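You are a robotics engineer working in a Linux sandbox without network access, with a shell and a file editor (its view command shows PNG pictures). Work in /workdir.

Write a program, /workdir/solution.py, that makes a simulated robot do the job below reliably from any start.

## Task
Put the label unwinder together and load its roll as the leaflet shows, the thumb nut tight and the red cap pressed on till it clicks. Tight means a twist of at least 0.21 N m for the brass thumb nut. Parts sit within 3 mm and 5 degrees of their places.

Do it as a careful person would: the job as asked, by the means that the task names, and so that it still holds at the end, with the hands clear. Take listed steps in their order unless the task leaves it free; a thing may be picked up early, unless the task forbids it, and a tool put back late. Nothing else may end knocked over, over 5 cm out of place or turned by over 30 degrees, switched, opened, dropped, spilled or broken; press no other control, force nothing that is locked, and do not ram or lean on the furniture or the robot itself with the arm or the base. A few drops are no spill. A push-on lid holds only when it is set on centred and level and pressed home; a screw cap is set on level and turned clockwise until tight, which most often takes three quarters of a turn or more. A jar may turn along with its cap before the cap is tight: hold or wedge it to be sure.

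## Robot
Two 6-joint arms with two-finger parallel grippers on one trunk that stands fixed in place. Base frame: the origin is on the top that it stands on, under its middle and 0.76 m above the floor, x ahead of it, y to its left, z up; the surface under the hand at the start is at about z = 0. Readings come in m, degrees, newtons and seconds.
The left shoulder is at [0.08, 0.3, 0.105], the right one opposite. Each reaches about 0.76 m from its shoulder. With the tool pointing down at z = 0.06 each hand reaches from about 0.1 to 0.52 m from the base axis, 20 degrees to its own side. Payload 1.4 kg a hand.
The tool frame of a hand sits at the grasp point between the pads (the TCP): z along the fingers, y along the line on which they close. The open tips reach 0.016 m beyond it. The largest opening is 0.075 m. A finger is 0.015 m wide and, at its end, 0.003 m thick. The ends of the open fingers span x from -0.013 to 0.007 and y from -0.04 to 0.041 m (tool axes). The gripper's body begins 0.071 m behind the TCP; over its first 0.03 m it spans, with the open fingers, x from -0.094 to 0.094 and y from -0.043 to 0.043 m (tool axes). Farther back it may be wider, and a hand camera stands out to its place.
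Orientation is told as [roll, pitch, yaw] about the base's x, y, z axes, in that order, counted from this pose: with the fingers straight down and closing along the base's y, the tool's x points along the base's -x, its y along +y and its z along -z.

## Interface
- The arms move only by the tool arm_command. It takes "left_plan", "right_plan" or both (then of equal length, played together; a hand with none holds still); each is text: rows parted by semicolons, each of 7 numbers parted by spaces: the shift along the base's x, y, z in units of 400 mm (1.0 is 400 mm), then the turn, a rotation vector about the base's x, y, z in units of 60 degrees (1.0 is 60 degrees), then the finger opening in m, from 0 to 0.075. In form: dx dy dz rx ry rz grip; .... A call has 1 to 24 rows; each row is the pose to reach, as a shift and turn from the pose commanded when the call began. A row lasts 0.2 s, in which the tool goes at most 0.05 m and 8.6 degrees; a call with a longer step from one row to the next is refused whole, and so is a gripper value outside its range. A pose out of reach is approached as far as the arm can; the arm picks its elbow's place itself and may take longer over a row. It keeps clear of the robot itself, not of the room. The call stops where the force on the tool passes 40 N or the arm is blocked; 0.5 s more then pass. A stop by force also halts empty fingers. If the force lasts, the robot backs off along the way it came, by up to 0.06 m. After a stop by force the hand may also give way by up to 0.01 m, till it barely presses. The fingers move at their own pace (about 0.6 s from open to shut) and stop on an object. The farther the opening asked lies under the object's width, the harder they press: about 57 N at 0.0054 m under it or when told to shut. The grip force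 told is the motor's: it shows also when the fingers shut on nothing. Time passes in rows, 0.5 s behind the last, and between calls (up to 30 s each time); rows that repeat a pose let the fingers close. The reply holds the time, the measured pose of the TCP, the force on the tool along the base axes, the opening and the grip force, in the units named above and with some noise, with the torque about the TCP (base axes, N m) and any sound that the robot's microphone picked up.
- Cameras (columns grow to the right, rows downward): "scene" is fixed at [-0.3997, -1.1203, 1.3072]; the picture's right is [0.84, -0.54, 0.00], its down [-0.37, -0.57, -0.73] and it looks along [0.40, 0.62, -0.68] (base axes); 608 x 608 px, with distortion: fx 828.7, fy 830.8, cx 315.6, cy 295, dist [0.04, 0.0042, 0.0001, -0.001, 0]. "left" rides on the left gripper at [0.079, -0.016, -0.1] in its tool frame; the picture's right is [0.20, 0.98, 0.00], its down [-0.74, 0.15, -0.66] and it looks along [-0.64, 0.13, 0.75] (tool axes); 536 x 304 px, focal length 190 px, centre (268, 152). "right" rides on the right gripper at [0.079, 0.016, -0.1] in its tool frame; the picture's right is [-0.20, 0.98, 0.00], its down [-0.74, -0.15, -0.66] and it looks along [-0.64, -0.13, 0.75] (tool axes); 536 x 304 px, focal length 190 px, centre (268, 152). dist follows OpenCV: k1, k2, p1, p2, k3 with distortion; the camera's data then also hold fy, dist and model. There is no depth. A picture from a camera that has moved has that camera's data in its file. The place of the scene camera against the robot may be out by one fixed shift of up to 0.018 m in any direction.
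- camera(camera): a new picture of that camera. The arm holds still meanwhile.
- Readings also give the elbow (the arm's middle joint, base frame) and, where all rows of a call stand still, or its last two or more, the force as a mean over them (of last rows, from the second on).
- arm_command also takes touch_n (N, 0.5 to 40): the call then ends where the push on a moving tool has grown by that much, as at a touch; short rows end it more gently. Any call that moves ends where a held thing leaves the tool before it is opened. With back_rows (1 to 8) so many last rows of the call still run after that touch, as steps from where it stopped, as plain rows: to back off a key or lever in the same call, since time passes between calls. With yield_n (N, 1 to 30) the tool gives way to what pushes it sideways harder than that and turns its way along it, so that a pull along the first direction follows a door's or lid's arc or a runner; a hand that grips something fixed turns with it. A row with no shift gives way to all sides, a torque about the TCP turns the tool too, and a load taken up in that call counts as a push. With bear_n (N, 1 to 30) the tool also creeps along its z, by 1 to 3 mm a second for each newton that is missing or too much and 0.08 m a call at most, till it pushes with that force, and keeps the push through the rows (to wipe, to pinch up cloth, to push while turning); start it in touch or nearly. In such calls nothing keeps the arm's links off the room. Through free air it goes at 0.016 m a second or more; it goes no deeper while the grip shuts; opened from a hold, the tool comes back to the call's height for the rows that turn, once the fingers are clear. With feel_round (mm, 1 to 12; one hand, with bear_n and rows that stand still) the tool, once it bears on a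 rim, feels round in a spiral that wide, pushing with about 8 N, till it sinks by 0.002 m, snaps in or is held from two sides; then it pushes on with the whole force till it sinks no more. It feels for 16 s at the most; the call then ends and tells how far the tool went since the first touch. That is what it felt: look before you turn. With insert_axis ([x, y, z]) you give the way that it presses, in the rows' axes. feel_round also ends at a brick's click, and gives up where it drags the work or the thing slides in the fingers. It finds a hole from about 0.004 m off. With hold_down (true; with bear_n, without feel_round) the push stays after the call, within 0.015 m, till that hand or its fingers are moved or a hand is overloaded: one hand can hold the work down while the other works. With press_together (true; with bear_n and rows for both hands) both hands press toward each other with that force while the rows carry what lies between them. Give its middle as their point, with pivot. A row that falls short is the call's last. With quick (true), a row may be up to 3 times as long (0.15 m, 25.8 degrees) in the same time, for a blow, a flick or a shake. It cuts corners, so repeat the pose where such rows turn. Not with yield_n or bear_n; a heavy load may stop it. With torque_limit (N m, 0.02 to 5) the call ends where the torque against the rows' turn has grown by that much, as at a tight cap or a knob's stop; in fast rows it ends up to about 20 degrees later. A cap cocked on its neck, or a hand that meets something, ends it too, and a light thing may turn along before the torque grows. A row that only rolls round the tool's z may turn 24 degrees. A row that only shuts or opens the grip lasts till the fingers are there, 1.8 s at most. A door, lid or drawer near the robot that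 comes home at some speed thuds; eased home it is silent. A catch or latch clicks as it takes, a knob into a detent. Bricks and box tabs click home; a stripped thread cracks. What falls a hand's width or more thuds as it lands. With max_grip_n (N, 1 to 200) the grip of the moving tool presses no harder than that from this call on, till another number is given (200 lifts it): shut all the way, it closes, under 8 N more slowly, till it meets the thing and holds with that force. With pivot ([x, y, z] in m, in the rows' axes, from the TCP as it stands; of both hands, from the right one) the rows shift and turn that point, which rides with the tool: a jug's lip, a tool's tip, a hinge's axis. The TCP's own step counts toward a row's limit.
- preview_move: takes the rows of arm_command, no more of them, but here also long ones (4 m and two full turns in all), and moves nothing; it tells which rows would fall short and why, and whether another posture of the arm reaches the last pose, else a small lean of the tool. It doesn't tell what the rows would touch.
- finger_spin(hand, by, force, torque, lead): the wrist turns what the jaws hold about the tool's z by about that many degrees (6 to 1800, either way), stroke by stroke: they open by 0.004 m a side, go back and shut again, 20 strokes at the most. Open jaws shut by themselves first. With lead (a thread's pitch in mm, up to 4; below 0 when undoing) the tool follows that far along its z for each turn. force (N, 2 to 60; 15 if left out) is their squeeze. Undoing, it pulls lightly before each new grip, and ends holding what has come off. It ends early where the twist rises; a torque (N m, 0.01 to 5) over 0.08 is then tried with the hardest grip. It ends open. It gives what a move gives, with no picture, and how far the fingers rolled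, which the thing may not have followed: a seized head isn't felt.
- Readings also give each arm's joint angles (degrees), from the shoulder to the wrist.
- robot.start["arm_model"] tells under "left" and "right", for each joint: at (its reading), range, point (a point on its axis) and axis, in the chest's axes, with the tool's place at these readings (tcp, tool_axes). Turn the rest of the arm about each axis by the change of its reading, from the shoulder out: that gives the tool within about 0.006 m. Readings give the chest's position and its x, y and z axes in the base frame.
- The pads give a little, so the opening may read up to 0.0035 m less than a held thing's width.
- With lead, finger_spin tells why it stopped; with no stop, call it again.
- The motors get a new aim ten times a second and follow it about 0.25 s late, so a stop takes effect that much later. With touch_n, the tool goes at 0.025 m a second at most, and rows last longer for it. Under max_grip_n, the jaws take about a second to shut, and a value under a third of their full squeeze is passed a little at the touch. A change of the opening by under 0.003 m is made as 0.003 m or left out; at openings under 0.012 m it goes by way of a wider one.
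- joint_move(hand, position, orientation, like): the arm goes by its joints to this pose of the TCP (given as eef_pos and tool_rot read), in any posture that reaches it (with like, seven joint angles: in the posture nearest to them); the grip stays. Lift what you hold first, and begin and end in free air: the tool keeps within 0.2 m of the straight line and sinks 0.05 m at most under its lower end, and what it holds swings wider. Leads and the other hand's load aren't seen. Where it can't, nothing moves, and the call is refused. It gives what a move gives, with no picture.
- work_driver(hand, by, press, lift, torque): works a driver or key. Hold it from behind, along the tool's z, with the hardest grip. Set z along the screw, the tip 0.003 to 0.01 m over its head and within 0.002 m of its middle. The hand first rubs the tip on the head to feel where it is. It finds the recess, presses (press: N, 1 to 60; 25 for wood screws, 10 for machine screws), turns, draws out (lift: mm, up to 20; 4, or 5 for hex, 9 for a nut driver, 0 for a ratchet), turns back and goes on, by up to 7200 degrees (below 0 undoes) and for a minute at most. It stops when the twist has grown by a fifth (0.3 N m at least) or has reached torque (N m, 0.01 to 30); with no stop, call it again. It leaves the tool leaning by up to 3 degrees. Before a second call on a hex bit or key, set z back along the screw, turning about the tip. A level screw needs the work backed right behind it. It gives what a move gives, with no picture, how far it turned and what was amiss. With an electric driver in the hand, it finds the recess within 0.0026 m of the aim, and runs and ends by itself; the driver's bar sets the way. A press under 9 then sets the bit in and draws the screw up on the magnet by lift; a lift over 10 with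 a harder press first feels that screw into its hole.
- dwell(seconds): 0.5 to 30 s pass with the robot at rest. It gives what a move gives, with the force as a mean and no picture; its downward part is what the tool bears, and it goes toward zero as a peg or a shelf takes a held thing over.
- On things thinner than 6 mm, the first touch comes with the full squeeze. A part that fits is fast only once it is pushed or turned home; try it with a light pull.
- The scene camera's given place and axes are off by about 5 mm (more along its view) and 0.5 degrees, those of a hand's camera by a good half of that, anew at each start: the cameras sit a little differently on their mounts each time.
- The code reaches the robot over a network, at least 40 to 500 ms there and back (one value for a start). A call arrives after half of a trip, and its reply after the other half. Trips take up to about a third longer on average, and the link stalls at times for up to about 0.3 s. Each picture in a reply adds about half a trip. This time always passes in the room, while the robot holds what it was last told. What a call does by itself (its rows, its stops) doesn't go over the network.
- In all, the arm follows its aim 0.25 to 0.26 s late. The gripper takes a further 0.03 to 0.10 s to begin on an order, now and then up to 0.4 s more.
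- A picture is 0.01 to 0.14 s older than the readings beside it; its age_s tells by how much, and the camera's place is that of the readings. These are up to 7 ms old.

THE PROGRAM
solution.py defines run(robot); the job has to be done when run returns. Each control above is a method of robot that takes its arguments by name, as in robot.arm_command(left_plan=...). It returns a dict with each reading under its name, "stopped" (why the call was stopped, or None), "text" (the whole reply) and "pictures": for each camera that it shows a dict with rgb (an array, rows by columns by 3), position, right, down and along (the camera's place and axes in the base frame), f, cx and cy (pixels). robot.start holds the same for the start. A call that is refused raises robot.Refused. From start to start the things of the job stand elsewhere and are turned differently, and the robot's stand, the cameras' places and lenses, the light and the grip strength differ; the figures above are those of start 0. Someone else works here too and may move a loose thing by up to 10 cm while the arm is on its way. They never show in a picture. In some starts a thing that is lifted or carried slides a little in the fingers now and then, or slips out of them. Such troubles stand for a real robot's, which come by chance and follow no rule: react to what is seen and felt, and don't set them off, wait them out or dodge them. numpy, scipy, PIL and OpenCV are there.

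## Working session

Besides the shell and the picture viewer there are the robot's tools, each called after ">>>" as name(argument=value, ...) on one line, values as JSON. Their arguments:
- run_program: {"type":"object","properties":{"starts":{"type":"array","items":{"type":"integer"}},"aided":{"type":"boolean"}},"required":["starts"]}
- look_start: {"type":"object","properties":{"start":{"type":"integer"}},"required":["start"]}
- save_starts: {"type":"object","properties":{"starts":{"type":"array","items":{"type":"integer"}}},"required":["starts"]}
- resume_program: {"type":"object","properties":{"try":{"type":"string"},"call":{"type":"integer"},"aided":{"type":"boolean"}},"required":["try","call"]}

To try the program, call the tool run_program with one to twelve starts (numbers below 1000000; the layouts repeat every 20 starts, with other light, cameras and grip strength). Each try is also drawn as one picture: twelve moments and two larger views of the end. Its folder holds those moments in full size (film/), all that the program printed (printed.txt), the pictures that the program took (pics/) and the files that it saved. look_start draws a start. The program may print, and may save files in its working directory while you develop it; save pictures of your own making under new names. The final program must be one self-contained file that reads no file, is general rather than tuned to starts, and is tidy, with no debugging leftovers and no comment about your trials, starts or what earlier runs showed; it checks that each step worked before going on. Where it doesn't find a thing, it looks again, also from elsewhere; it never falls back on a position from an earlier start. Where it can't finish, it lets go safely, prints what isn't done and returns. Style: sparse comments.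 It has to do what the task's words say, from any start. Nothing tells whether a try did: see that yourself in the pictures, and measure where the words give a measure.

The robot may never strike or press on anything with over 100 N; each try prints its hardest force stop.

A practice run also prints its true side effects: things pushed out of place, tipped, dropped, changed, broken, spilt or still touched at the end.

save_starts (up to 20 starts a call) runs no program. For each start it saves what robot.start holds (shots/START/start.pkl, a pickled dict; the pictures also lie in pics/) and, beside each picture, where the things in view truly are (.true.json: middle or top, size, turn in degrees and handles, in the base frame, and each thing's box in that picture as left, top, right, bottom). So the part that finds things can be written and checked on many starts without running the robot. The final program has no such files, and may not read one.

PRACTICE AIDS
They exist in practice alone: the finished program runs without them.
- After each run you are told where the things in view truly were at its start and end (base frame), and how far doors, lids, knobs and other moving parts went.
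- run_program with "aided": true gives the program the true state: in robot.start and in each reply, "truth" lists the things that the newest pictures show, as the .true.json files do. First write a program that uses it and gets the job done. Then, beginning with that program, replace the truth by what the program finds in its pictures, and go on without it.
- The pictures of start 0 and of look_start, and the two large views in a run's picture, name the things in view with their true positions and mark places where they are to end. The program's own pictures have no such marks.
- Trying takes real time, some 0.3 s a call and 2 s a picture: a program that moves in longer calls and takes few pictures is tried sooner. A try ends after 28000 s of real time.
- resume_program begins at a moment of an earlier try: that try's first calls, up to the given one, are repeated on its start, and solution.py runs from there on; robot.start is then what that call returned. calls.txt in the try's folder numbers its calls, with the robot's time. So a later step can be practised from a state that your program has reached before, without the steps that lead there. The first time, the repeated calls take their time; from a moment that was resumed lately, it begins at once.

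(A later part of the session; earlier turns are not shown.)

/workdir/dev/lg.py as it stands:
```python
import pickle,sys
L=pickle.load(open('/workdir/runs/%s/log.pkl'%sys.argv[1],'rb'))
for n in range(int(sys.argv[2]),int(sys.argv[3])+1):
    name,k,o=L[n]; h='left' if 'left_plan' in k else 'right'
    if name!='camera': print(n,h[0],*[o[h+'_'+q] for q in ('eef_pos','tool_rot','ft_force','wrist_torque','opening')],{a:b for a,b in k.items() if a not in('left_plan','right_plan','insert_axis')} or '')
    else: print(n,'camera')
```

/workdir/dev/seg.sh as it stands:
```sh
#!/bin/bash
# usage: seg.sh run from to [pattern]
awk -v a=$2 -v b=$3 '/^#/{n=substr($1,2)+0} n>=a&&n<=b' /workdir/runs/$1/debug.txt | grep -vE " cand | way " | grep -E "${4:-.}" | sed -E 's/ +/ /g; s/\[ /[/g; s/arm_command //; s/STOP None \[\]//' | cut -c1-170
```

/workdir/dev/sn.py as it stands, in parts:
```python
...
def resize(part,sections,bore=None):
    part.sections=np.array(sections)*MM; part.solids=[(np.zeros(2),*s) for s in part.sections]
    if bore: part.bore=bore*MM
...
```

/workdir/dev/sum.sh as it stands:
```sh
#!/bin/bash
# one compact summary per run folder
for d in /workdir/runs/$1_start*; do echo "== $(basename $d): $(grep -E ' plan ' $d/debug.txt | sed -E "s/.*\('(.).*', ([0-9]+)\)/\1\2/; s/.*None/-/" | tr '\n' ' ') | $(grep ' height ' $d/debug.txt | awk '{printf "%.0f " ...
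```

>>> run_program(starts=[60,61,62,63,64,65,66,67,68,69,70,71])

```text
start 60: the program ran to its end; ended at 991 s after 532 calls; force stops 0; side effects: none; picture: runs/030_start60/film.png
truly, at the start (base frame, m): unwinder base middle [0.178, 0.052, 0.053], turned 20.0 degrees; brake collar middle [0.398, -0.303, 0.01], turned -79.0 degrees; blue hub flange middle [0.333, 0.404, 0.017], turned -92.0 degrees; blank label roll middle [0.488, -0.291, 0.025], turned -79.0 degrees; orange top flange middle [0.46, 0.399, 0.013], turned -92.0 degrees; guide roller middle [0.509, -0.373, 0.029], turned -79.0 degrees; brass thumb nut middle [0.438, -0.377, 0.012], turned -79.0 degrees; red post cap middle [0.378, -0.373, 0.012], turned -79.0 degrees; unwinder parts tray middle [0.441, -0.341, 0.01], turned -79.0 degrees; flange tray middle [0.396, 0.402, 0.005], turned -92.0 degrees; status card middle [0.438, -0.535, 0.033], turned -90.0 degrees; done sign stand middle [0.499, -0.535, 0.026], turned -90.0 degrees; in-progress sign stand middle [0.299, -0.535, 0.026], turned -90.0 degrees; left end divider middle [0.495, 0.544, 0.045], turned -91.0 degrees; status card middle [0.652, 0.429, 0.033], turned -91.0 degrees; status card middle [0.238, -0.535, 0.033], turned -90.0 degrees
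truly, at the end (base frame, m): unwinder base middle [0.178, 0.051, 0.053], turned 19.0 degrees; blue hub flange middle [0.144, 0.04, 0.039], turned 180.0 degrees; blank label roll middle [0.144, 0.04, 0.05], turned -5.0 degrees; orange top flange middle [0.144, 0.04, 0.079], turned 162.0 degrees; guide roller middle [0.248, 0.055, 0.051], turned -34.0 degrees; brass thumb nut middle [0.145, 0.04, 0.096], turned -9.0 degrees; red post cap middle [0.248, 0.055, 0.086], turned -6.0 degrees; status card middle [0.238, -0.535, 0.033], turned -90.0 degrees; in-progress sign stand middle [0.299, -0.535, 0.026], turned -90.0 degrees; flange tray middle [0.397, 0.402, 0.005], turned -92.0 degrees; status card middle [0.438, -0.535, 0.033], turned -90.0 degrees; unwinder parts tray middle [0.442, -0.338, 0.01], turned -80.0 degrees; done sign stand middle [0.499, -0.535, 0.026], turned -90.0 degrees; left end divider middle [0.495, 0.544, 0.045], turned -91.0 degrees; spare lane divider middle [0.515, -0.625, 0.045], turned -90.0 degrees; label unwinder leaflet middle [0.569, 0.044, 0.133], turned -83.0 degrees
The unwinder is assembled.

start 61: the program ran to its end; ended at 790 s after 457 calls; force stops 0; side effects: none; picture: runs/030_start61/film.png
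truly, at the start (base frame, m): unwinder base middle [0.215, -0.009, 0.053], turned -145.0 degrees; brake collar middle [0.288, -0.288, 0.01], turned -77.0 degrees; blue hub flange middle [0.31, 0.357, 0.017], turned -84.0 degrees; blank label roll middle [0.376, -0.272, 0.025], turned -77.0 degrees; orange top flange middle [0.437, 0.369, 0.013], turned -84.0 degrees; guide roller middle [0.401, -0.354, 0.029], turned -77.0 degrees; brass thumb nut middle [0.33, -0.36, 0.012], turned -77.0 degrees; red post cap middle [0.27, -0.359, 0.012], turned -77.0 degrees; flange tray middle [0.374, 0.363, 0.005], turned -84.0 degrees; unwinder parts tray middle [0.332, -0.324, 0.01], turned -77.0 degrees; status card middle [0.438, -0.535, 0.033], turned -90.0 degrees; done sign stand middle [0.499, -0.535, 0.026], turned -90.0 degrees; in-progress sign stand middle [0.299, -0.535, 0.026], turned -90.0 degrees; left end divider middle [0.495, 0.544, 0.045], turned -91.0 degrees; status card middle [0.652, 0.429, 0.033], turned -91.0 degrees; label unwinder leaflet middle [0.574, 0.041, 0.133], turned -88.0 degrees
truly, at the end (base frame, m): unwinder base middle [0.215, -0.009, 0.053], turned -145.0 degrees; blue hub flange middle [0.244, 0.011, 0.039], turned -153.0 degrees; blank label roll middle [0.244, 0.012, 0.05], turned -21.0 degrees; orange top flange middle [0.244, 0.011, 0.079], turned -155.0 degrees; guide roller middle [0.149, -0.032, 0.051], turned 3.0 degrees; brass thumb nut middle [0.244, 0.011, 0.096], turned 10.0 degrees; red post cap middle [0.148, -0.033, 0.086], turned 12.0 degrees; status card middle [0.238, -0.535, 0.033], turned -90.0 degrees; in-progress sign stand middle [0.299, -0.535, 0.026], turned -90.0 degrees; flange tray middle [0.374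, 0.363, 0.005], turned -84.0 degrees; unwinder parts tray middle [0.332, -0.324, 0.01], turned -77.0 degrees; status card middle [0.438, -0.535, 0.033], turned -90.0 degrees; done sign stand middle [0.499, -0.535, 0.026], turned -90.0 degrees; left end divider middle [0.495, 0.544, 0.045], turned -91.0 degrees; spare lane divider middle [0.515, -0.625, 0.045], turned -90.0 degrees; label unwinder leaflet middle [0.574, 0.041, 0.133], turned -88.0 degrees
The unwinder is assembled.

start 62: the program ran to its end; ended at 875 s after 509 calls; force stops 0; side effects: none; picture: runs/030_start62/film.png
truly, at the start (base frame, m): unwinder base middle [0.258, -0.152, 0.053], turned 79.0 degrees; brake collar middle [0.228, -0.433, 0.01], turned -94.0 degrees; blue hub flange middle [0.293, 0.243, 0.017], turned -103.0 degrees; blank label roll middle [0.317, -0.445, 0.025], turned -94.0 degrees; orange top flange middle [0.418, 0.215, 0.013], turned -103.0 degrees; guide roller middle [0.316, -0.53, 0.029], turned -94.0 degrees; brass thumb nut middle [0.247, -0.515, 0.012], turned -94.0 degrees; red post cap middle [0.19, -0.496, 0.012], turned -94.0 degrees; unwinder parts tray middle [0.259, -0.481, 0.01], turned -94.0 degrees; flange tray middle [0.356, 0.229, 0.005], turned -103.0 degrees; left end divider middle [0.445, 0.394, 0.045], turned -91.0 degrees; status card middle [0.188, -0.685, 0.033], turned -90.0 degrees; status card middle [0.602, 0.279, 0.033], turned -91.0 degrees; in-progress sign stand middle [0.249, -0.685, 0.026], turned -90.0 degrees; pending sign stand middle [0.663, 0.278, 0.026], turned -91.0 degrees; status card middle [0.388, -0.685, 0.033], turned -90.0 degrees
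truly, at the end (base frame, m): unwinder base middle [0.258, -0.152, 0.053], turned 79.0 degrees; blue hub flange middle [0.252, -0.187, 0.039], turned 170.0 degrees; blank label roll middle [0.252, -0.186, 0.05], turned -32.0 degrees; orange top flange middle [0.252, -0.186, 0.079], turned -173.0 degrees; guide roller middle [0.291, -0.089, 0.051], turned -5.0 degrees; brass thumb nut middle [0.252, -0.187, 0.096], turned -63.0 degrees; red post cap middle [0.291, -0.089, 0.086], turned 5.0 degrees; unwinder parts tray middle [0.26, -0.48, 0.01], turned -94.0 degrees; flange tray middle [0.356, 0.229, 0.005], turned -103.0 degrees; left end divider middle [0.445, 0.394, 0.045], turned -91.0 degrees; status card middle [0.188, -0.685, 0.033], turned -90.0 degrees; in-progress sign stand middle [0.249, -0.685, 0.026], turned -90.0 degrees; status card middle [0.388, -0.685, 0.033], turned -90.0 degrees; tall carton middle [0.317, 0.645, 0.143], turned -97.0 degrees; status card middle [0.602, 0.279, 0.033], turned -91.0 degrees; done sign stand middle [0.449, -0.685, 0.026], turned -90.0 degrees
The unwinder is assembled.

start 63: the program ran to its end; ended at 940 s after 472 calls; force stops 0; side effects: none; picture: runs/030_start63/film.png
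truly, at the start (base frame, m): unwinder base middle [0.188, -0.141, 0.053], turned -14.0 degrees; brake collar middle [0.378, -0.515, 0.01], turned -83.0 degrees; blue hub flange middle [0.289, 0.188, 0.017], turned -84.0 degrees; blank label roll middle [0.468, -0.509, 0.025], turned -83.0 degrees; orange top flange middle [0.416, 0.202, 0.013], turned -84.0 degrees; guide roller middle [0.483, -0.593, 0.029], turned -83.0 degrees; brass thumb nut middle [0.412, -0.591, 0.012], turned -83.0 degrees; red post cap middle [0.353, -0.583, 0.012], turned -83.0 degrees; left end divider middle [0.495, 0.344, 0.045], turned -91.0 degrees; flange tray middle [0.353, 0.195, 0.005], turned -84.0 degrees; status card middle [0.238, -0.735, 0.033], turned -90.0 degrees; unwinder parts tray middle [0.418, -0.555, 0.01], turned -83.0 degrees; in-progress sign stand middle [0.299, -0.735, 0.026], turned -90.0 degrees; status card middle [0.652, 0.229, 0.033], turned -91.0 degrees; tall carton middle [0.367, 0.595, 0.143], turned -97.0 degrees; pending sign stand middle [0.713, 0.228, 0.026], turned -91.0 degrees
truly, at the end (base frame, m): unwinder base middle [0.188, -0.141, 0.053], turned -14.0 degrees; blue hub flange middle [0.155, -0.132, 0.039], turned -156.0 degrees; blank label roll middle [0.154, -0.132, 0.05], turned -34.0 degrees; orange top flange middle [0.154, -0.132, 0.079], turned -167.0 degrees; guide roller middle [0.249, -0.177, 0.051], turned -7.0 degrees; brass thumb nut middle [0.154, -0.132, 0.096], turned 82.0 degrees; red post cap middle [0.249, -0.177, 0.086], turned -4.0 degrees; flange tray middle [0.353, 0.195, 0.005], turned -83.0 degrees; left end divider middle [0.495, 0.344, 0.045], turned -91.0 degrees; unwinder parts tray middle [0.419,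 -0.554, 0.01], turned -83.0 degrees; tall carton middle [0.367, 0.595, 0.143], turned -97.0 degrees; status card middle [0.238, -0.735, 0.033], turned -90.0 degrees; in-progress sign stand middle [0.299, -0.735, 0.026], turned -90.0 degrees; label unwinder leaflet middle [0.495, -0.199, 0.133], turned -97.0 degrees; status card middle [0.438, -0.735, 0.033], turned -90.0 degrees; status card middle [0.652, 0.229, 0.033], turned -91.0 degrees
The unwinder is assembled.

start 64: the program ran to its end; ended at 797 s after 510 calls; force stops 0; side effects: none; picture: runs/030_start64/film.png
truly, at the start (base frame, m): unwinder base middle [0.299, -0.199, 0.053], turned -167.0 degrees; brake collar middle [0.232, -0.518, 0.01], turned -106.0 degrees; blue hub flange middle [0.3, 0.146, 0.017], turned -95.0 degrees; blank label roll middle [0.317, -0.547, 0.025], turned -106.0 degrees; orange top flange middle [0.428, 0.134, 0.013], turned -95.0 degrees; guide roller middle [0.299, -0.63, 0.029], turned -106.0 degrees; brass thumb nut middle [0.234, -0.601, 0.012], turned -106.0 degrees; red post cap middle [0.183, -0.571, 0.012], turned -106.0 degrees; left end divider middle [0.445, 0.294, 0.045], turned -91.0 degrees; label unwinder leaflet middle [0.545, -0.216, 0.133], turned -89.0 degrees; flange tray middle [0.364, 0.14, 0.005], turned -95.0 degrees; status card middle [0.602, 0.179, 0.033], turned -91.0 degrees; tall carton middle [0.317, 0.545, 0.143], turned -97.0 degrees; pending sign stand middle [0.663, 0.178, 0.026], turned -91.0 degrees; flat carton middle [0.623, 0.506, 0.053], turned -100.0 degrees; unwinder parts tray middle [0.253, -0.571, 0.01], turned -106.0 degrees
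truly, at the end (base frame, m): unwinder base middle [0.299, -0.199, 0.053], turned -167.0 degrees; blue hub flange middle [0.333, -0.191, 0.039], turned 178.0 degrees; orange top flange middle [0.333, -0.192, 0.079], turned 167.0 degrees; guide roller middle [0.228, -0.195, 0.051], turned -18.0 degrees; red post cap middle [0.228, -0.196, 0.086], turned -5.0 degrees; unwinder parts tray middle [0.255, -0.569, 0.01], turned -107.0 degrees; left end divider middle [0.445, 0.294, 0.045], turned -91.0 degrees; tall carton middle [0.317, 0.545, 0.143], turned -97.0 degrees; flange tray middle [0.364, 0.14, 0.005], turned -95.0 degrees; status card middle [0.188, -0.785, 0.033], turned -90.0 degrees; in-progress sign stand middle [0.249, -0.785, 0.026], turned -90.0 degrees; status card middle [0.602, 0.179, 0.033], turned -91.0 degrees; label unwinder leaflet middle [0.545, -0.216, 0.133], turned -89.0 degrees; status card middle [0.388, -0.785, 0.033], turned -90.0 degrees; brown-taped carton middle [0.61, 0.544, 0.195], turned -93.0 degrees; big yellow-taped carton middle [0.552, 0.547, 0.387], turned -102.0 degrees
The unwinder is assembled.

start 65: the program ran to its end; ended at 819 s after 507 calls; force stops 0; side effects: none; picture: runs/030_start65/film.png
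truly, at the start (base frame, m): unwinder base middle [0.251, 0.018, 0.053], turned -146.0 degrees; brake collar middle [0.424, -0.278, 0.01], turned -84.0 degrees; blue hub flange middle [0.227, 0.332, 0.017], turned -94.0 degrees; blank label roll middle [0.514, -0.273, 0.025], turned -84.0 degrees; orange top flange middle [0.355, 0.324, 0.013], turned -94.0 degrees; guide roller middle [0.528, -0.357, 0.029], turned -84.0 degrees; brass thumb nut middle [0.457, -0.355, 0.012], turned -84.0 degrees; red post cap middle [0.398, -0.346, 0.012], turned -84.0 degrees; unwinder parts tray middle [0.463, -0.319, 0.01], turned -84.0 degrees; flange tray middle [0.291, 0.328, 0.005], turned -94.0 degrees; status card middle [0.438, -0.535, 0.033], turned -90.0 degrees; done sign stand middle [0.499, -0.535, 0.026], turned -90.0 degrees; in-progress sign stand middle [0.299, -0.535, 0.026], turned -90.0 degrees; left end divider middle [0.495, 0.544, 0.045], turned -91.0 degrees; status card middle [0.652, 0.429, 0.033], turned -91.0 degrees; status card middle [0.238, -0.535, 0.033], turned -90.0 degrees
truly, at the end (base frame, m): unwinder base middle [0.251, 0.018, 0.053], turned -146.0 degrees; blue hub flange middle [0.28, 0.038, 0.039], turned -139.0 degrees; blank label roll middle [0.28, 0.038, 0.05], turned -45.0 degrees; orange top flange middle [0.281, 0.037, 0.079], turned -118.0 degrees; guide roller middle [0.184, -0.003, 0.051], turned -8.0 degrees; brass thumb nut middle [0.28, 0.037, 0.096], turned -34.0 degrees; red post cap middle [0.183, -0.003, 0.086], turned -9.0 degrees; flange tray middle [0.291, 0.328, 0.005], turned -94.0 degrees; status card middle [0.238, -0.535, 0.033], turned -90.0 degrees; in-progress sign stand middle [0.299, -0.535,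 0.026], turned -90.0 degrees; status card middle [0.438, -0.535, 0.033], turned -90.0 degrees; unwinder parts tray middle [0.464, -0.314, 0.01], turned -85.0 degrees; done sign stand middle [0.499, -0.535, 0.026], turned -90.0 degrees; left end divider middle [0.495, 0.544, 0.045], turned -91.0 degrees; spare lane divider middle [0.515, -0.625, 0.045], turned -90.0 degrees; spare lane divider middle [0.515, -0.675, 0.045], turned -90.0 degrees
The unwinder is assembled.

start 66: the program ran to its end; ended at 823 s after 485 calls; force stops 0; side effects: none; picture: runs/030_start66/film.png
truly, at the start (base frame, m): unwinder base middle [0.26, -0.09, 0.053], turned 24.0 degrees; brake collar middle [0.408, -0.385, 0.01], turned -91.0 degrees; blue hub flange middle [0.248, 0.244, 0.017], turned -92.0 degrees; blank label roll middle [0.498, -0.391, 0.025], turned -91.0 degrees; orange top flange middle [0.376, 0.239, 0.013], turned -92.0 degrees; guide roller middle [0.502, -0.476, 0.029], turned -91.0 degrees; brass thumb nut middle [0.432, -0.466, 0.012], turned -91.0 degrees; red post cap middle [0.374, -0.45, 0.012], turned -91.0 degrees; flange tray middle [0.312, 0.242, 0.005], turned -92.0 degrees; status card middle [0.238, -0.635, 0.033], turned -90.0 degrees; in-progress sign stand middle [0.299, -0.635, 0.026], turned -90.0 degrees; left end divider middle [0.495, 0.444, 0.045], turned -91.0 degrees; unwinder parts tray middle [0.442, -0.431, 0.01], turned -91.0 degrees; status card middle [0.438, -0.635, 0.033], turned -90.0 degrees; status card middle [0.652, 0.329, 0.033], turned -91.0 degrees; done sign stand middle [0.499, -0.635, 0.026], turned -90.0 degrees
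truly, at the end (base frame, m): unwinder base middle [0.26, -0.09, 0.053], turned 24.0 degrees; blue hub flange middle [0.228, -0.104, 0.039], turned 174.0 degrees; blank label roll middle [0.228, -0.104, 0.05], turned -82.0 degrees; orange top flange middle [0.227, -0.104, 0.079], turned -148.0 degrees; guide roller middle [0.502, -0.476, 0.029], turned -91.0 degrees; brass thumb nut middle [0.228, -0.104, 0.096], turned -51.0 degrees; red post cap middle [0.374, -0.449, 0.012], turned -91.0 degrees; flange tray middle [0.312, 0.241, 0.005], turned -92.0 degrees; status card middle [0.238, -0.635, 0.033], turned -90.0 degrees; in-progress sign stand middle [0.299, -0.635, 0.026], turned -90.0 degrees; unwinder parts tray middle [0.443, -0.43, 0.01], turned -91.0 degrees; left end divider middle [0.495, 0.444, 0.045], turned -91.0 degrees; status card middle [0.438, -0.635, 0.033], turned -90.0 degrees; done sign stand middle [0.499, -0.635, 0.026], turned -90.0 degrees; status card middle [0.652, 0.329, 0.033], turned -91.0 degrees
Not done: guide roller, red cap.

start 67: the program ran to its end; ended at 760 s after 468 calls; force stops 0; side effects: none; picture: runs/030_start67/film.png
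truly, at the start (base frame, m): unwinder base middle [0.189, -0.036, 0.053], turned 8.0 degrees; brake collar middle [0.41, -0.395, 0.01], turned -80.0 degrees; blue hub flange middle [0.344, 0.303, 0.017], turned -102.0 degrees; blank label roll middle [0.499, -0.385, 0.025], turned -80.0 degrees; orange top flange middle [0.469, 0.277, 0.013], turned -102.0 degrees; guide roller middle [0.519, -0.468, 0.029], turned -80.0 degrees; brass thumb nut middle [0.448, -0.47, 0.012], turned -80.0 degrees; red post cap middle [0.388, -0.465, 0.012], turned -80.0 degrees; flange tray middle [0.406, 0.29, 0.005], turned -102.0 degrees; status card middle [0.238, -0.635, 0.033], turned -90.0 degrees; in-progress sign stand middle [0.299, -0.635, 0.026], turned -90.0 degrees; left end divider middle [0.495, 0.444, 0.045], turned -91.0 degrees; unwinder parts tray middle [0.452, -0.433, 0.01], turned -80.0 degrees; status card middle [0.438, -0.635, 0.033], turned -90.0 degrees; status card middle [0.652, 0.329, 0.033], turned -91.0 degrees; done sign stand middle [0.499, -0.635, 0.026], turned -90.0 degrees
truly, at the end (base frame, m): unwinder base middle [0.189, -0.036, 0.053], turned 8.0 degrees; blue hub flange middle [0.154, -0.04, 0.039], turned 179.0 degrees; blank label roll middle [0.154, -0.04, 0.05], turned -88.0 degrees; orange top flange middle [0.155, -0.041, 0.079], turned -129.0 degrees; guide roller middle [0.26, -0.045, 0.051], turned -9.0 degrees; brass thumb nut middle [0.155, -0.041, 0.096], turned -19.0 degrees; red post cap middle [0.259, -0.046, 0.086], turned -1.0 degrees; flange tray middle [0.406, 0.29, 0.005], turned -102.0 degrees; status card middle [0.238, -0.635, 0.033], turned -90.0 degrees; in-progress sign stand middle [0.299, -0.635, 0.026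], turned -90.0 degrees; unwinder parts tray middle [0.452, -0.433, 0.01], turned -80.0 degrees; left end divider middle [0.495, 0.444, 0.045], turned -91.0 degrees; status card middle [0.438, -0.635, 0.033], turned -90.0 degrees; done sign stand middle [0.499, -0.635, 0.026], turned -90.0 degrees; status card middle [0.652, 0.329, 0.033], turned -91.0 degrees
The unwinder is assembled.

start 68: the program ran to its end; ended at 810 s after 473 calls; force stops 0; side effects: none; picture: runs/030_start68/film.png
truly, at the start (base frame, m): unwinder base middle [0.209, 0.046, 0.053], turned 121.0 degrees; brake collar middle [0.303, -0.308, 0.01], turned -82.0 degrees; blue hub flange middle [0.295, 0.372, 0.017], turned -99.0 degrees; blank label roll middle [0.393, -0.299, 0.025], turned -82.0 degrees; orange top flange middle [0.421, 0.351, 0.013], turned -99.0 degrees; guide roller middle [0.41, -0.383, 0.029], turned -82.0 degrees; brass thumb nut middle [0.339, -0.383, 0.012], turned -82.0 degrees; red post cap middle [0.28, -0.377, 0.012], turned -82.0 degrees; flange tray middle [0.358, 0.362, 0.005], turned -99.0 degrees; unwinder parts tray middle [0.344, -0.347, 0.01], turned -82.0 degrees; status card middle [0.438, -0.535, 0.033], turned -90.0 degrees; done sign stand middle [0.499, -0.535, 0.026], turned -90.0 degrees; in-progress sign stand middle [0.299, -0.535, 0.026], turned -90.0 degrees; left end divider middle [0.495, 0.544, 0.045], turned -91.0 degrees; status card middle [0.652, 0.429, 0.033], turned -91.0 degrees; status card middle [0.238, -0.535, 0.033], turned -90.0 degrees
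truly, at the end (base frame, m): unwinder base middle [0.209, 0.047, 0.053], turned 121.0 degrees; blue hub flange middle [0.226, 0.017, 0.039], turned -158.0 degrees; blank label roll middle [0.227, 0.017, 0.05], turned -18.0 degrees; orange top flange middle [0.227, 0.017, 0.079], turned -148.0 degrees; guide roller middle [0.191, 0.115, 0.051], turned -13.0 degrees; brass thumb nut middle [0.227, 0.017, 0.096], turned 12.0 degrees; red post cap middle [0.191, 0.115, 0.086], turned 10.0 degrees; status card middle [0.238, -0.535, 0.033], turned -90.0 degrees; flange tray middle [0.358, 0.362, 0.005], turned -99.0 degrees; in-progress sign stand middle [0.299, -0.535, 0.026], turned -90.0 degrees; unwinder parts tray middle [0.343, -0.347, 0.01], turned -82.0 degrees; status card middle [0.438, -0.535, 0.033], turned -90.0 degrees; done sign stand middle [0.499, -0.535, 0.026], turned -90.0 degrees; left end divider middle [0.495, 0.544, 0.045], turned -91.0 degrees; spare lane divider middle [0.515, -0.625, 0.045], turned -90.0 degrees; label unwinder leaflet middle [0.547, 0.014, 0.133], turned -102.0 degrees
The unwinder is assembled.

start 69: the program ran to its end; ended at 885 s after 512 calls; force stops 0; side effects: none; picture: runs/030_start69/film.png
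truly, at the start (base frame, m): unwinder base middle [0.231, -0.199, 0.053], turned 12.0 degrees; brake collar middle [0.255, -0.513, 0.01], turned -77.0 degrees; blue hub flange middle [0.314, 0.151, 0.017], turned -91.0 degrees; blank label roll middle [0.344, -0.498, 0.025], turned -77.0 degrees; orange top flange middle [0.442, 0.15, 0.013], turned -91.0 degrees; guide roller middle [0.367, -0.58, 0.029], turned -77.0 degrees; brass thumb nut middle [0.297, -0.586, 0.012], turned -77.0 degrees; red post cap middle [0.237, -0.584, 0.012], turned -77.0 degrees; left end divider middle [0.445, 0.344, 0.045], turned -91.0 degrees; label unwinder leaflet middle [0.52, -0.163, 0.133], turned -94.0 degrees; flange tray middle [0.378, 0.151, 0.005], turned -91.0 degrees; status card middle [0.602, 0.229, 0.033], turned -91.0 degrees; pending sign stand middle [0.663, 0.228, 0.026], turned -91.0 degrees; unwinder parts tray middle [0.299, -0.549, 0.01], turned -77.0 degrees; tall carton middle [0.317, 0.595, 0.143], turned -97.0 degrees; flat carton middle [0.623, 0.556, 0.053], turned -100.0 degrees
truly, at the end (base frame, m): unwinder base middle [0.231, -0.199, 0.053], turned 12.0 degrees; blue hub flange middle [0.197, -0.206, 0.039], turned -170.0 degrees; blank label roll middle [0.197, -0.206, 0.05], turned -28.0 degrees; orange top flange middle [0.196, -0.207, 0.079], turned -179.0 degrees; guide roller middle [0.302, -0.205, 0.051], turned -51.0 degrees; brass thumb nut middle [0.196, -0.206, 0.096], turned 9.0 degrees; red post cap middle [0.301, -0.205, 0.086], turned 1.0 degrees; unwinder parts tray middle [0.298, -0.549, 0.01], turned -77.0 degrees; left end divider middle [0.445, 0.344, 0.045], turned -91.0 degrees; flange tray middle [0.378, 0.151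, 0.005], turned -91.0 degrees; tall carton middle [0.317, 0.595, 0.143], turned -97.0 degrees; status card middle [0.188, -0.735, 0.033], turned -90.0 degrees; in-progress sign stand middle [0.249, -0.735, 0.026], turned -90.0 degrees; status card middle [0.388, -0.735, 0.033], turned -90.0 degrees; status card middle [0.602, 0.229, 0.033], turned -91.0 degrees; done sign stand middle [0.449, -0.735, 0.026], turned -90.0 degrees
The unwinder is assembled.

start 70: the program ran to its end; ended at 930 s after 507 calls; force stops 0; side effects: none; picture: runs/030_start70/film.png
truly, at the start (base frame, m): unwinder base middle [0.252, -0.131, 0.053], turned -160.0 degrees; brake collar middle [0.313, -0.488, 0.01], turned -99.0 degrees; blue hub flange middle [0.246, 0.133, 0.017], turned -87.0 degrees; blank label roll middle [0.401, -0.507, 0.025], turned -99.0 degrees; orange top flange middle [0.374, 0.14, 0.013], turned -87.0 degrees; guide roller middle [0.393, -0.592, 0.029], turned -99.0 degrees; brass thumb nut middle [0.325, -0.571, 0.012], turned -99.0 degrees; red post cap middle [0.27, -0.548, 0.012], turned -99.0 degrees; left end divider middle [0.495, 0.344, 0.045], turned -91.0 degrees; unwinder parts tray middle [0.341, -0.538, 0.01], turned -99.0 degrees; flange tray middle [0.31, 0.137, 0.005], turned -87.0 degrees; status card middle [0.238, -0.735, 0.033], turned -90.0 degrees; in-progress sign stand middle [0.299, -0.735, 0.026], turned -90.0 degrees; status card middle [0.652, 0.229, 0.033], turned -91.0 degrees; tall carton middle [0.367, 0.595, 0.143], turned -97.0 degrees; pending sign stand middle [0.713, 0.228, 0.026], turned -91.0 degrees
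truly, at the end (base frame, m): unwinder base middle [0.252, -0.131, 0.053], turned -160.0 degrees; blue hub flange middle [0.285, -0.118, 0.039], turned -146.0 degrees; blank label roll middle [0.286, -0.118, 0.05], turned -26.0 degrees; orange top flange middle [0.285, -0.119, 0.079], turned -131.0 degrees; guide roller middle [0.182, -0.136, 0.051], turned -65.0 degrees; brass thumb nut middle [0.285, -0.119, 0.096], turned 9.0 degrees; red post cap middle [0.181, -0.136, 0.086], turned 10.0 degrees; flange tray middle [0.31, 0.137, 0.005], turned -87.0 degrees; unwinder parts tray middle [0.341, -0.539, 0.01], turned -99.0 degrees; left end divider middle [0.495, 0.344, 0.045], turned -91.0 degrees; status card middle [0.238, -0.735, 0.033], turned -90.0 degrees; in-progress sign stand middle [0.299, -0.735, 0.026], turned -90.0 degrees; status card middle [0.438, -0.735, 0.033], turned -90.0 degrees
The unwinder is assembled.

start 71: the program ran to its end; ended at 914 s after 522 calls; force stops 0; side effects: none; picture: runs/030_start71/film.png
truly, at the start (base frame, m): unwinder base middle [0.294, -0.21, 0.053], turned 75.0 degrees; brake collar middle [0.324, -0.493, 0.01], turned -76.0 degrees; blue hub flange middle [0.338, 0.199, 0.017], turned -93.0 degrees; blank label roll middle [0.413, -0.475, 0.025], turned -76.0 degrees; orange top flange middle [0.465, 0.192, 0.013], turned -93.0 degrees; guide roller middle [0.438, -0.557, 0.029], turned -76.0 degrees; brass thumb nut middle [0.368, -0.564, 0.012], turned -76.0 degrees; red post cap middle [0.308, -0.564, 0.012], turned -76.0 degrees; left end divider middle [0.495, 0.344, 0.045], turned -91.0 degrees; flange tray middle [0.402, 0.196, 0.005], turned -93.0 degrees; unwinder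 parts tray middle [0.369, -0.528, 0.01], turned -76.0 degrees; status card middle [0.238, -0.735, 0.033], turned -90.0 degrees; in-progress sign stand middle [0.299, -0.735, 0.026], turned -90.0 degrees; status card middle [0.652, 0.229, 0.033], turned -91.0 degrees; tall carton middle [0.367, 0.595, 0.143], turned -97.0 degrees; pending sign stand middle [0.713, 0.228, 0.026], turned -91.0 degrees
truly, at the end (base frame, m): unwinder base middle [0.294, -0.21, 0.053], turned 75.0 degrees; blue hub flange middle [0.286, -0.244, 0.039], turned 170.0 degrees; blank label roll middle [0.286, -0.244, 0.05], turned -57.0 degrees; orange top flange middle [0.285, -0.244, 0.079], turned 116.0 degrees; guide roller middle [0.331, -0.15, 0.051], turned -33.0 degrees; brass thumb nut middle [0.285, -0.244, 0.096], turned -20.0 degrees; red post cap middle [0.331, -0.15, 0.086], turned -4.0 degrees; flange tray middle [0.401, 0.196, 0.005], turned -93.0 degrees; unwinder parts tray middle [0.369, -0.528, 0.01], turned -76.0 degrees; left end divider middle [0.495, 0.344, 0.045], turned -91.0 degrees; tall carton middle [0.367, 0.595, 0.143], turned -97.0 degrees; status card middle [0.238, -0.735, 0.033], turned -90.0 degrees; in-progress sign stand middle [0.299, -0.735, 0.026], turned -90.0 degrees; status card middle [0.438, -0.735, 0.033], turned -90.0 degrees; status card middle [0.652, 0.229, 0.033], turned -91.0 degrees
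The unwinder is assembled.
```

```bash
cd /workdir/dev; ./sum.sh 030 5
```

```text
== 030_start60: r10 l0 r10 l0 r10 r15 r15 r10  | 15 25 30 71 97 89 27 78  | re99 6 fails 2 feel 1
   #442 Setback: the guide roller did not go on.
   #445 Setback: the guide roller slipped out of the fingers.
== 030_start61: r0 l0 l0 r5 l0 r0 r0 r0  | 14 26 30 71 96 88 27 79  | re99 2 fails 2 feel 0
   #121 Setback: the blue hub flange is not where it was.
== 030_start62: r0 r0 r0 r0 r0 r0 r0  | 14 26 29 71 98 88 26 78  | re99 2 fails 16 feel 2
== 030_start63: r0 l15 r5 l15 r0 r20 r0  | 14 26 29 71 98 89 27 78  | re99 1 fails 2 feel 0
== 030_start64: r5 r10 r10 r10 r5 r10 r0  | 14 26 30 71 96 89 28 79  | re99 4 fails 3 feel 0
   #85 Setback: the base is not where it was.
== 030_start65: r10 l0 r10 l0 r10 r15 r0  | 14 26 30 71 98 88 27 79  | re99 2 fails 8 feel 1
== 030_start66: r0 l15 r0 l15 r0 r10 r10 r10 r10 r10 r10 r10 r10 r10 r10 r10 r10  | 14 26 29 71 97 89  | re99 1 fails 19 feel 0
   #390 Setback: the guide roller is not where it was.
   #397 Setback: the guide roller is not where it was.
   #404 Setback: the guide roller is not where it was.
   #413 Setback: the guide roller is not where it was.
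   #422 Setback: the guide roller is not where it was.
== 030_start67: r0 l5 r0 l5 r0 r15 r0  | 14 26 29 71 97 89 27 78  | re99 1 fails 0 feel 0
== 030_start68: r0 l0 l0 r5 l0 r0 r15 r10  | 14 26 29 71 98 88 26 78  | re99 0 fails 1 feel 0
   #121 Setback: the blue hub flange is not where it was.
== 030_start69: r0 r0 r0 r0 r0 r0 r0  | 14 26 29 71 98 88 26 78  | re99 0 fails 1 feel 0
== 030_start70: r0 l20 r0 l20 l20 r0 r0 r0  | 14 26 30 72 98 88 26 79  | re99 1 fails 8 feel 0
   #208 Setback: the orange top flange is not where it was.
== 030_start71: r0 r0 r0 r0 r0 r15 r0  | 15 26 30 71 97 88 27 78  | re99 0 fails 13 feel 0
```

View /workdir/runs/030_start64/film.png

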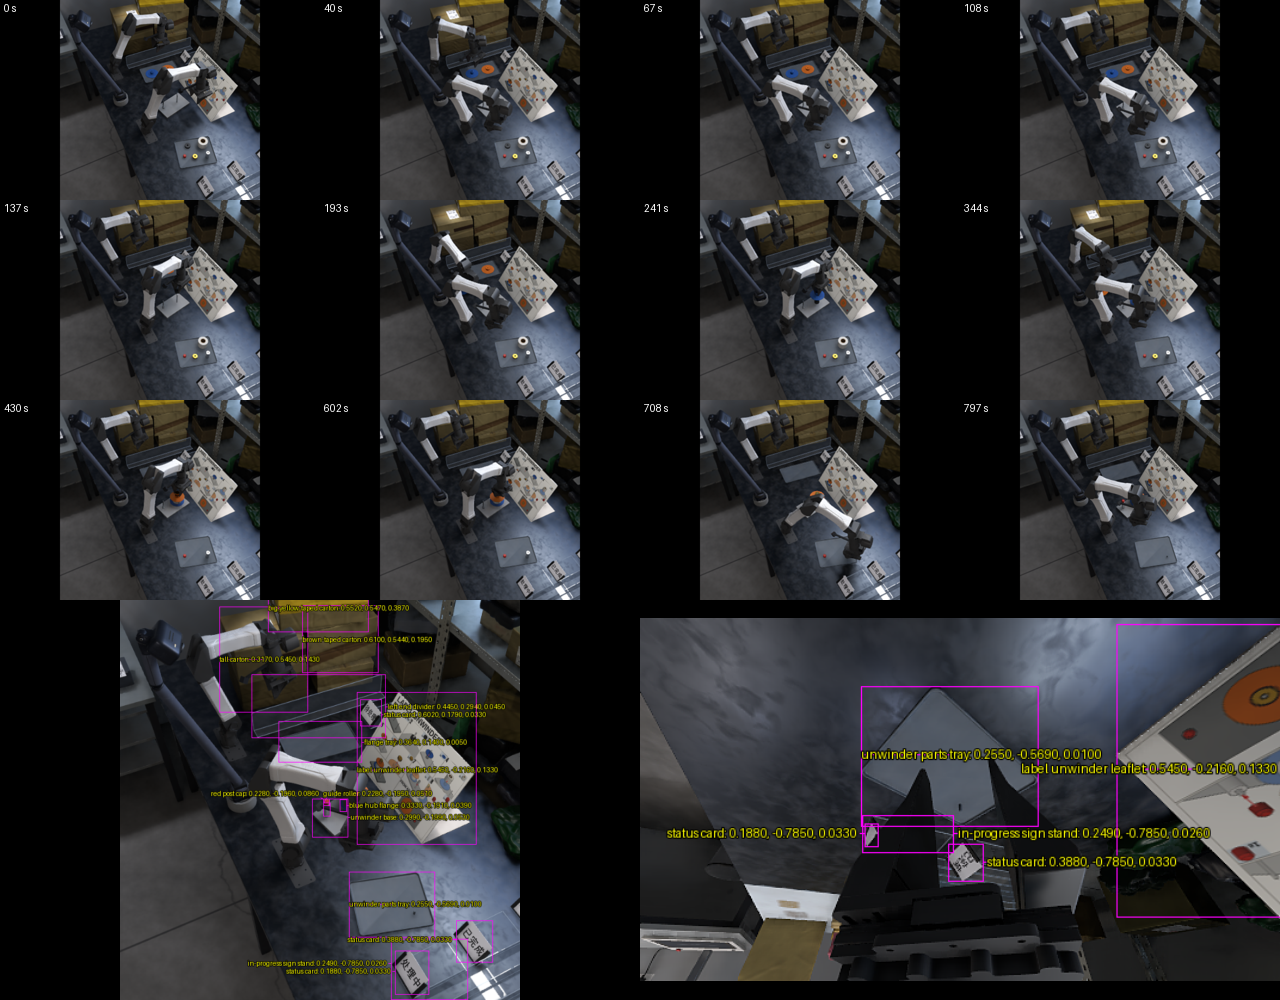

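```bash
cd /workdir/dev && ./seg.sh 030_start66 380 405 "roller|Setback" | cut -c1-130; ls ../runs/030_start66/fit_39*; python3 - <<'E'
import cv2,glob,numpy as np
fs=sorted(glob.glob('/workdir/runs/030_start66/fit_39*roller.jpg'))[:2]
cv2.imwrite('/tmp/pic.png',np.hstack([cv2.resize(cv2.imread(f)[150:600,600:1000],None,fx=1.6,fy=1.6) for f in fs]))
E
```

```text
#388 track guide roller OK sup 0.97 sh 1.00 su 0.7 re 2.5 [490.8 -479.3 3.8] true None None
#388 plan guide roller ('right', 10)
#390 track guide roller FAIL sup 0.38 sh 1.00 su 4.4 re 2.5 [490.4 -479.4 3.9] true None None
Setback: the guide roller is not where it was.
#395 track guide roller OK sup 0.97 sh 1.00 su 2.8 re 2.5 [490.9 -479.3 3.8] true None None
#395 plan guide roller ('right', 10)
#397 track guide roller FAIL sup 0.42 sh 1.00 su 3.6 re 2.5 [489.9 -478.9 4.4] true None None
Setback: the guide roller is not where it was.
#402 track guide roller OK sup 0.98 sh 1.00 su 1.0 re 2.5 [490.9 -479.2 3.7] true None None
#402 plan guide roller ('right', 10)
#404 track guide roller FAIL sup 0.18 sh 1.00 su 1.9 re 2.5 [491.4 -479.4 3.4] true None None
Setback: the guide roller is not where it was.
../runs/030_start66/fit_390_roller.jpg
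../runs/030_start66/fit_397_roller.jpg
```

View /tmp/pic.png

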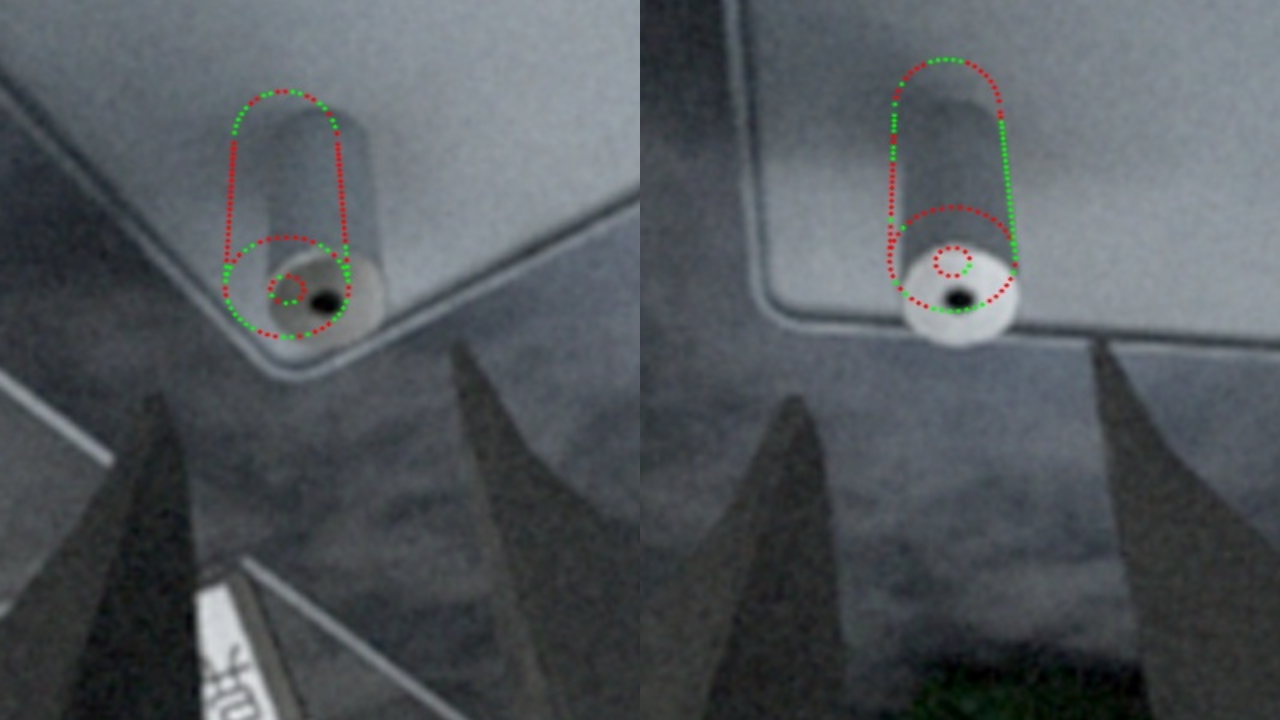

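```bash
cd /workdir/dev && ./seg.sh 030_start66 0 392 "roller|Setback|plan" | sed 's/ true None None//' | cut -c1-110; python3 lg.py 030_start66 386 398
```

```text
#44 adopt guide roller OK sup 0.86 sh 1.00 su 0.4 re 3.0 [491.9 -482.4 3.3]
#46 track guide roller OK sup 0.97 sh 0.49 su 0.6 re 2.5 [489.1 -481.3 4.1]
#48 track guide roller OK sup 0.98 sh 1.00 su 0.8 re 2.5 [489.5 -481.8 3.4]
#50 track guide roller OK sup 0.98 sh 0.68 su 0.9 re 2.5 [489.3 -481.6 3.4]
#62 plan brake collar ('right', 0)
#104 plan blue hub flange ('left', 15)
#155 track guide roller OK sup 0.99 sh 0.92 su 0.7 re 2.5 [490.2 -480.6 3.4]
#155 plan label roll ('right', 0)
#158 track guide roller FAIL sup 0.18 sh 1.00 su 2.0 re 3.9 [490.7 -480.6 3.1]
#194 plan orange top flange ('left', 15)
#230 adopt guide roller OK sup 0.98 sh 1.00 su 0.1 re 3.0 [489.8 -480.2 3.8]
#230 plan thumb nut ('right', 0)
#232 track guide roller OK sup 0.97 sh 1.00 su 0.7 re 2.5 [489.4 -479.8 4.3]
#236 track guide roller OK sup 0.97 sh 1.00 su 2.1 re 2.5 [489.9 -480. 3.9]
#242 track guide roller OK sup 0.78 sh 0.48 su 0.3 re 2.5 [490. -480. 3.8]
#388 track guide roller OK sup 0.97 sh 1.00 su 0.7 re 2.5 [490.8 -479.3 3.8]
#388 plan guide roller ('right', 10)
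#390 track guide roller FAIL sup 0.38 sh 1.00 su 4.4 re 2.5 [490.4 -479.4 3.9]
Setback: the guide roller is not where it was.
386 camera
387 r [0.403, -0.4442, 0.1544] [-0.4, -8.5, -21.5] [-3.9, 2.4, -2.4] [0.0, -0.04, -0.01] 0.0751 
388 camera
389 r [0.498, -0.4814, 0.1036] [-0.7, -13.9, -21.1] [-2.9, 1.6, -1.5] [-0.01, -0.06, -0.03] 0.0439 
390 camera
391 r [0.5191, -0.487, 0.134] [-0.6, -19.4, -21.0] [-4.4, 1.9, -2.3] [-0.07, -0.31, -0.02] 0.0439 
392 r [0.5151, -0.4891, 0.1326] [-0.8, -18.7, -21.1] [1.7, -1.3, -0.3] [-0.07, -0.25, 0.02] 0.0439 
393 r [0.3812, -0.4373, 0.1545] [-0.9, -3.3, -21.3] [0.3, 0.4, 0.8] [-0.01, -0.02, 0.03] 0.0751 
394 r [0.3996, -0.4414, 0.1542] [-0.4, -7.7, -20.9] [-3.4, 1.8, -2.0] [-0.03, -0.01, 0.02] 0.0751 
395 camera
396 r [0.5012, -0.4825, 0.104] [-3.4, -13.5, 19.3] [-2.4, 1.5, -1.3] [-0.01, 0.0, -0.05] 0.0439 
397 camera
398 r [0.5175, -0.4868, 0.1331] [-6.5, -17.1, 20.6] [-4.9, 3.0, -3.5] [-0.05, -0.23, -0.02] 0.0439 
```

```bash
cd /workdir/dev && ./seg.sh 030_start66 0 170 "track|adopt|Setback|plan" | sed 's/ true None None//' | grep -vE "blue|orange|inhand" | cut -c1-100 | awk 'NR<=12 || /su ([2-9]|1[0-9])/ || /FAIL/ || /label/'
```

```text
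#4 adopt base FAIL sup 0.93 sh 0.50 su 1.3 re 12.0 [221.9 304.8 0. ]
#4 adopt base OK sup 0.98 sh 0.87 su 1.6 re 12.0 [247.4 -86.4 0. ]
#4 adopt base OK sup 0.98 sh 0.87 su 0.1 re 2.0 [247.3 -86.4 0. ]
#6 track base OK sup 0.99 sh 0.93 su 2.1 re 2.5 [249.9 -88.8 0. ]
#8 track base OK sup 1.00 sh 0.67 su 1.6 re 3.9 [249.3 -88.4 0. ]
#10 track base OK sup 1.00 sh 0.72 su 3.5 re 5.4 [249.6 -85.7 0. ]
#12 track base OK sup 1.00 sh 0.71 su 3.5 re 3.0 [249.2 -89.2 0. ]
#14 track base OK sup 0.98 sh 0.90 su 1.0 re 3.0 [249. -88.7 0. ]
#16 track base OK sup 0.93 sh 0.80 su 3.0 re 2.5 [248.4 -88. 0. ]
#23 track base FAIL sup 1.00 sh 0.49 su 1.7 re 14.0 [250.4 -90. 0. ]
#31 track base FAIL sup 1.00 sh 0.46 su 0.8 re 14.0 [250.4 -89.3 0. ]
#37 track base OK sup 1.00 sh 0.61 su 1.1 re 14.0 [249.9 -89.7 0. ]
#44 track base OK sup 0.99 sh 0.36 su 2.6 re 5.8 [251.2 -91.3 0. ]
#44 adopt label roll OK sup 0.96 sh 1.00 su 1.3 re 3.0 [485.5 -395.5 5.3]
#46 track label roll OK sup 0.88 sh 1.00 su 2.1 re 2.5 [485.8 -396.1 4.5]
#48 track label roll OK sup 0.91 sh 0.89 su 1.9 re 2.5 [486.2 -396.3 4.1]
#50 track label roll OK sup 0.92 sh 1.00 su 1.4 re 2.5 [486. -396.2 3.7]
#54 track base OK sup 1.00 sh 0.35 su 3.0 re 2.5 [250.9 -91.4 0. ]
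#56 track base OK sup 1.00 sh 0.77 su 2.5 re 2.5 [251. -91.3 0. ]
#58 track base OK sup 0.99 sh 0.83 su 2.3 re 2.5 [251. -91.3 0. ]
#60 track base OK sup 0.95 sh 0.68 su 3.5 re 2.5 [251.1 -91. 0. ]
#62 track label roll OK sup 0.91 sh 1.00 su 0.7 re 2.5 [486.7 -395.9 3.7]
#64 track label roll OK sup 0.94 sh 0.66 su 1.4 re 2.5 [486.7 -395.9 3.8]
#67 track brake collar OK sup 0.93 sh 1.00 su 3.9 re 2.5 [396.3 -389.1 4.2]
#67 track label roll OK sup 0.89 sh 0.63 su 2.3 re 2.5 [486.7 -395.8 3.9]
#75 track red cap OK sup 0.98 sh 0.97 su 2.2 re 2.5 [361.9 -453.8 4.4]
#85 track base OK sup 0.89 sh 0.82 su 2.2 re 2.5 [251.1 -90.9 0. ]
#106 track base OK sup 0.98 sh 0.73 su 2.3 re 3.3 [251. -90.7 0. ]
#108 track base OK sup 1.00 sh 0.77 su 3.0 re 2.5 [251. -90.6 0. ]
#112 track base OK sup 1.00 sh 0.98 su 3.0 re 2.5 [251.2 -90.7 0. ]
#152 track base OK sup 0.99 sh 0.64 su 2.6 re 2.5 [251.2 -90.5 0. ]
#155 track label roll OK sup 0.89 sh 1.00 su 1.3 re 2.5 [487.1 -395.1 3.6]
#155 plan label roll ('right', 0)
#158 track label roll OK sup 0.85 sh 1.00 su 1.9 re 2.7 [491.3 -392.2 3.5]
#158 track guide roller FAIL sup 0.18 sh 1.00 su 2.0 re 3.9 [490.7 -480.6 3.1]
#161 track label roll OK sup 0.94 sh 1.00 su 4.0 re 2.5 [490.5 -392.9 4.2]
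#169 track label roll OK sup 0.94 sh 1.00 su 2.0 re 3.5 [488.1 -395.8 5. ]
```

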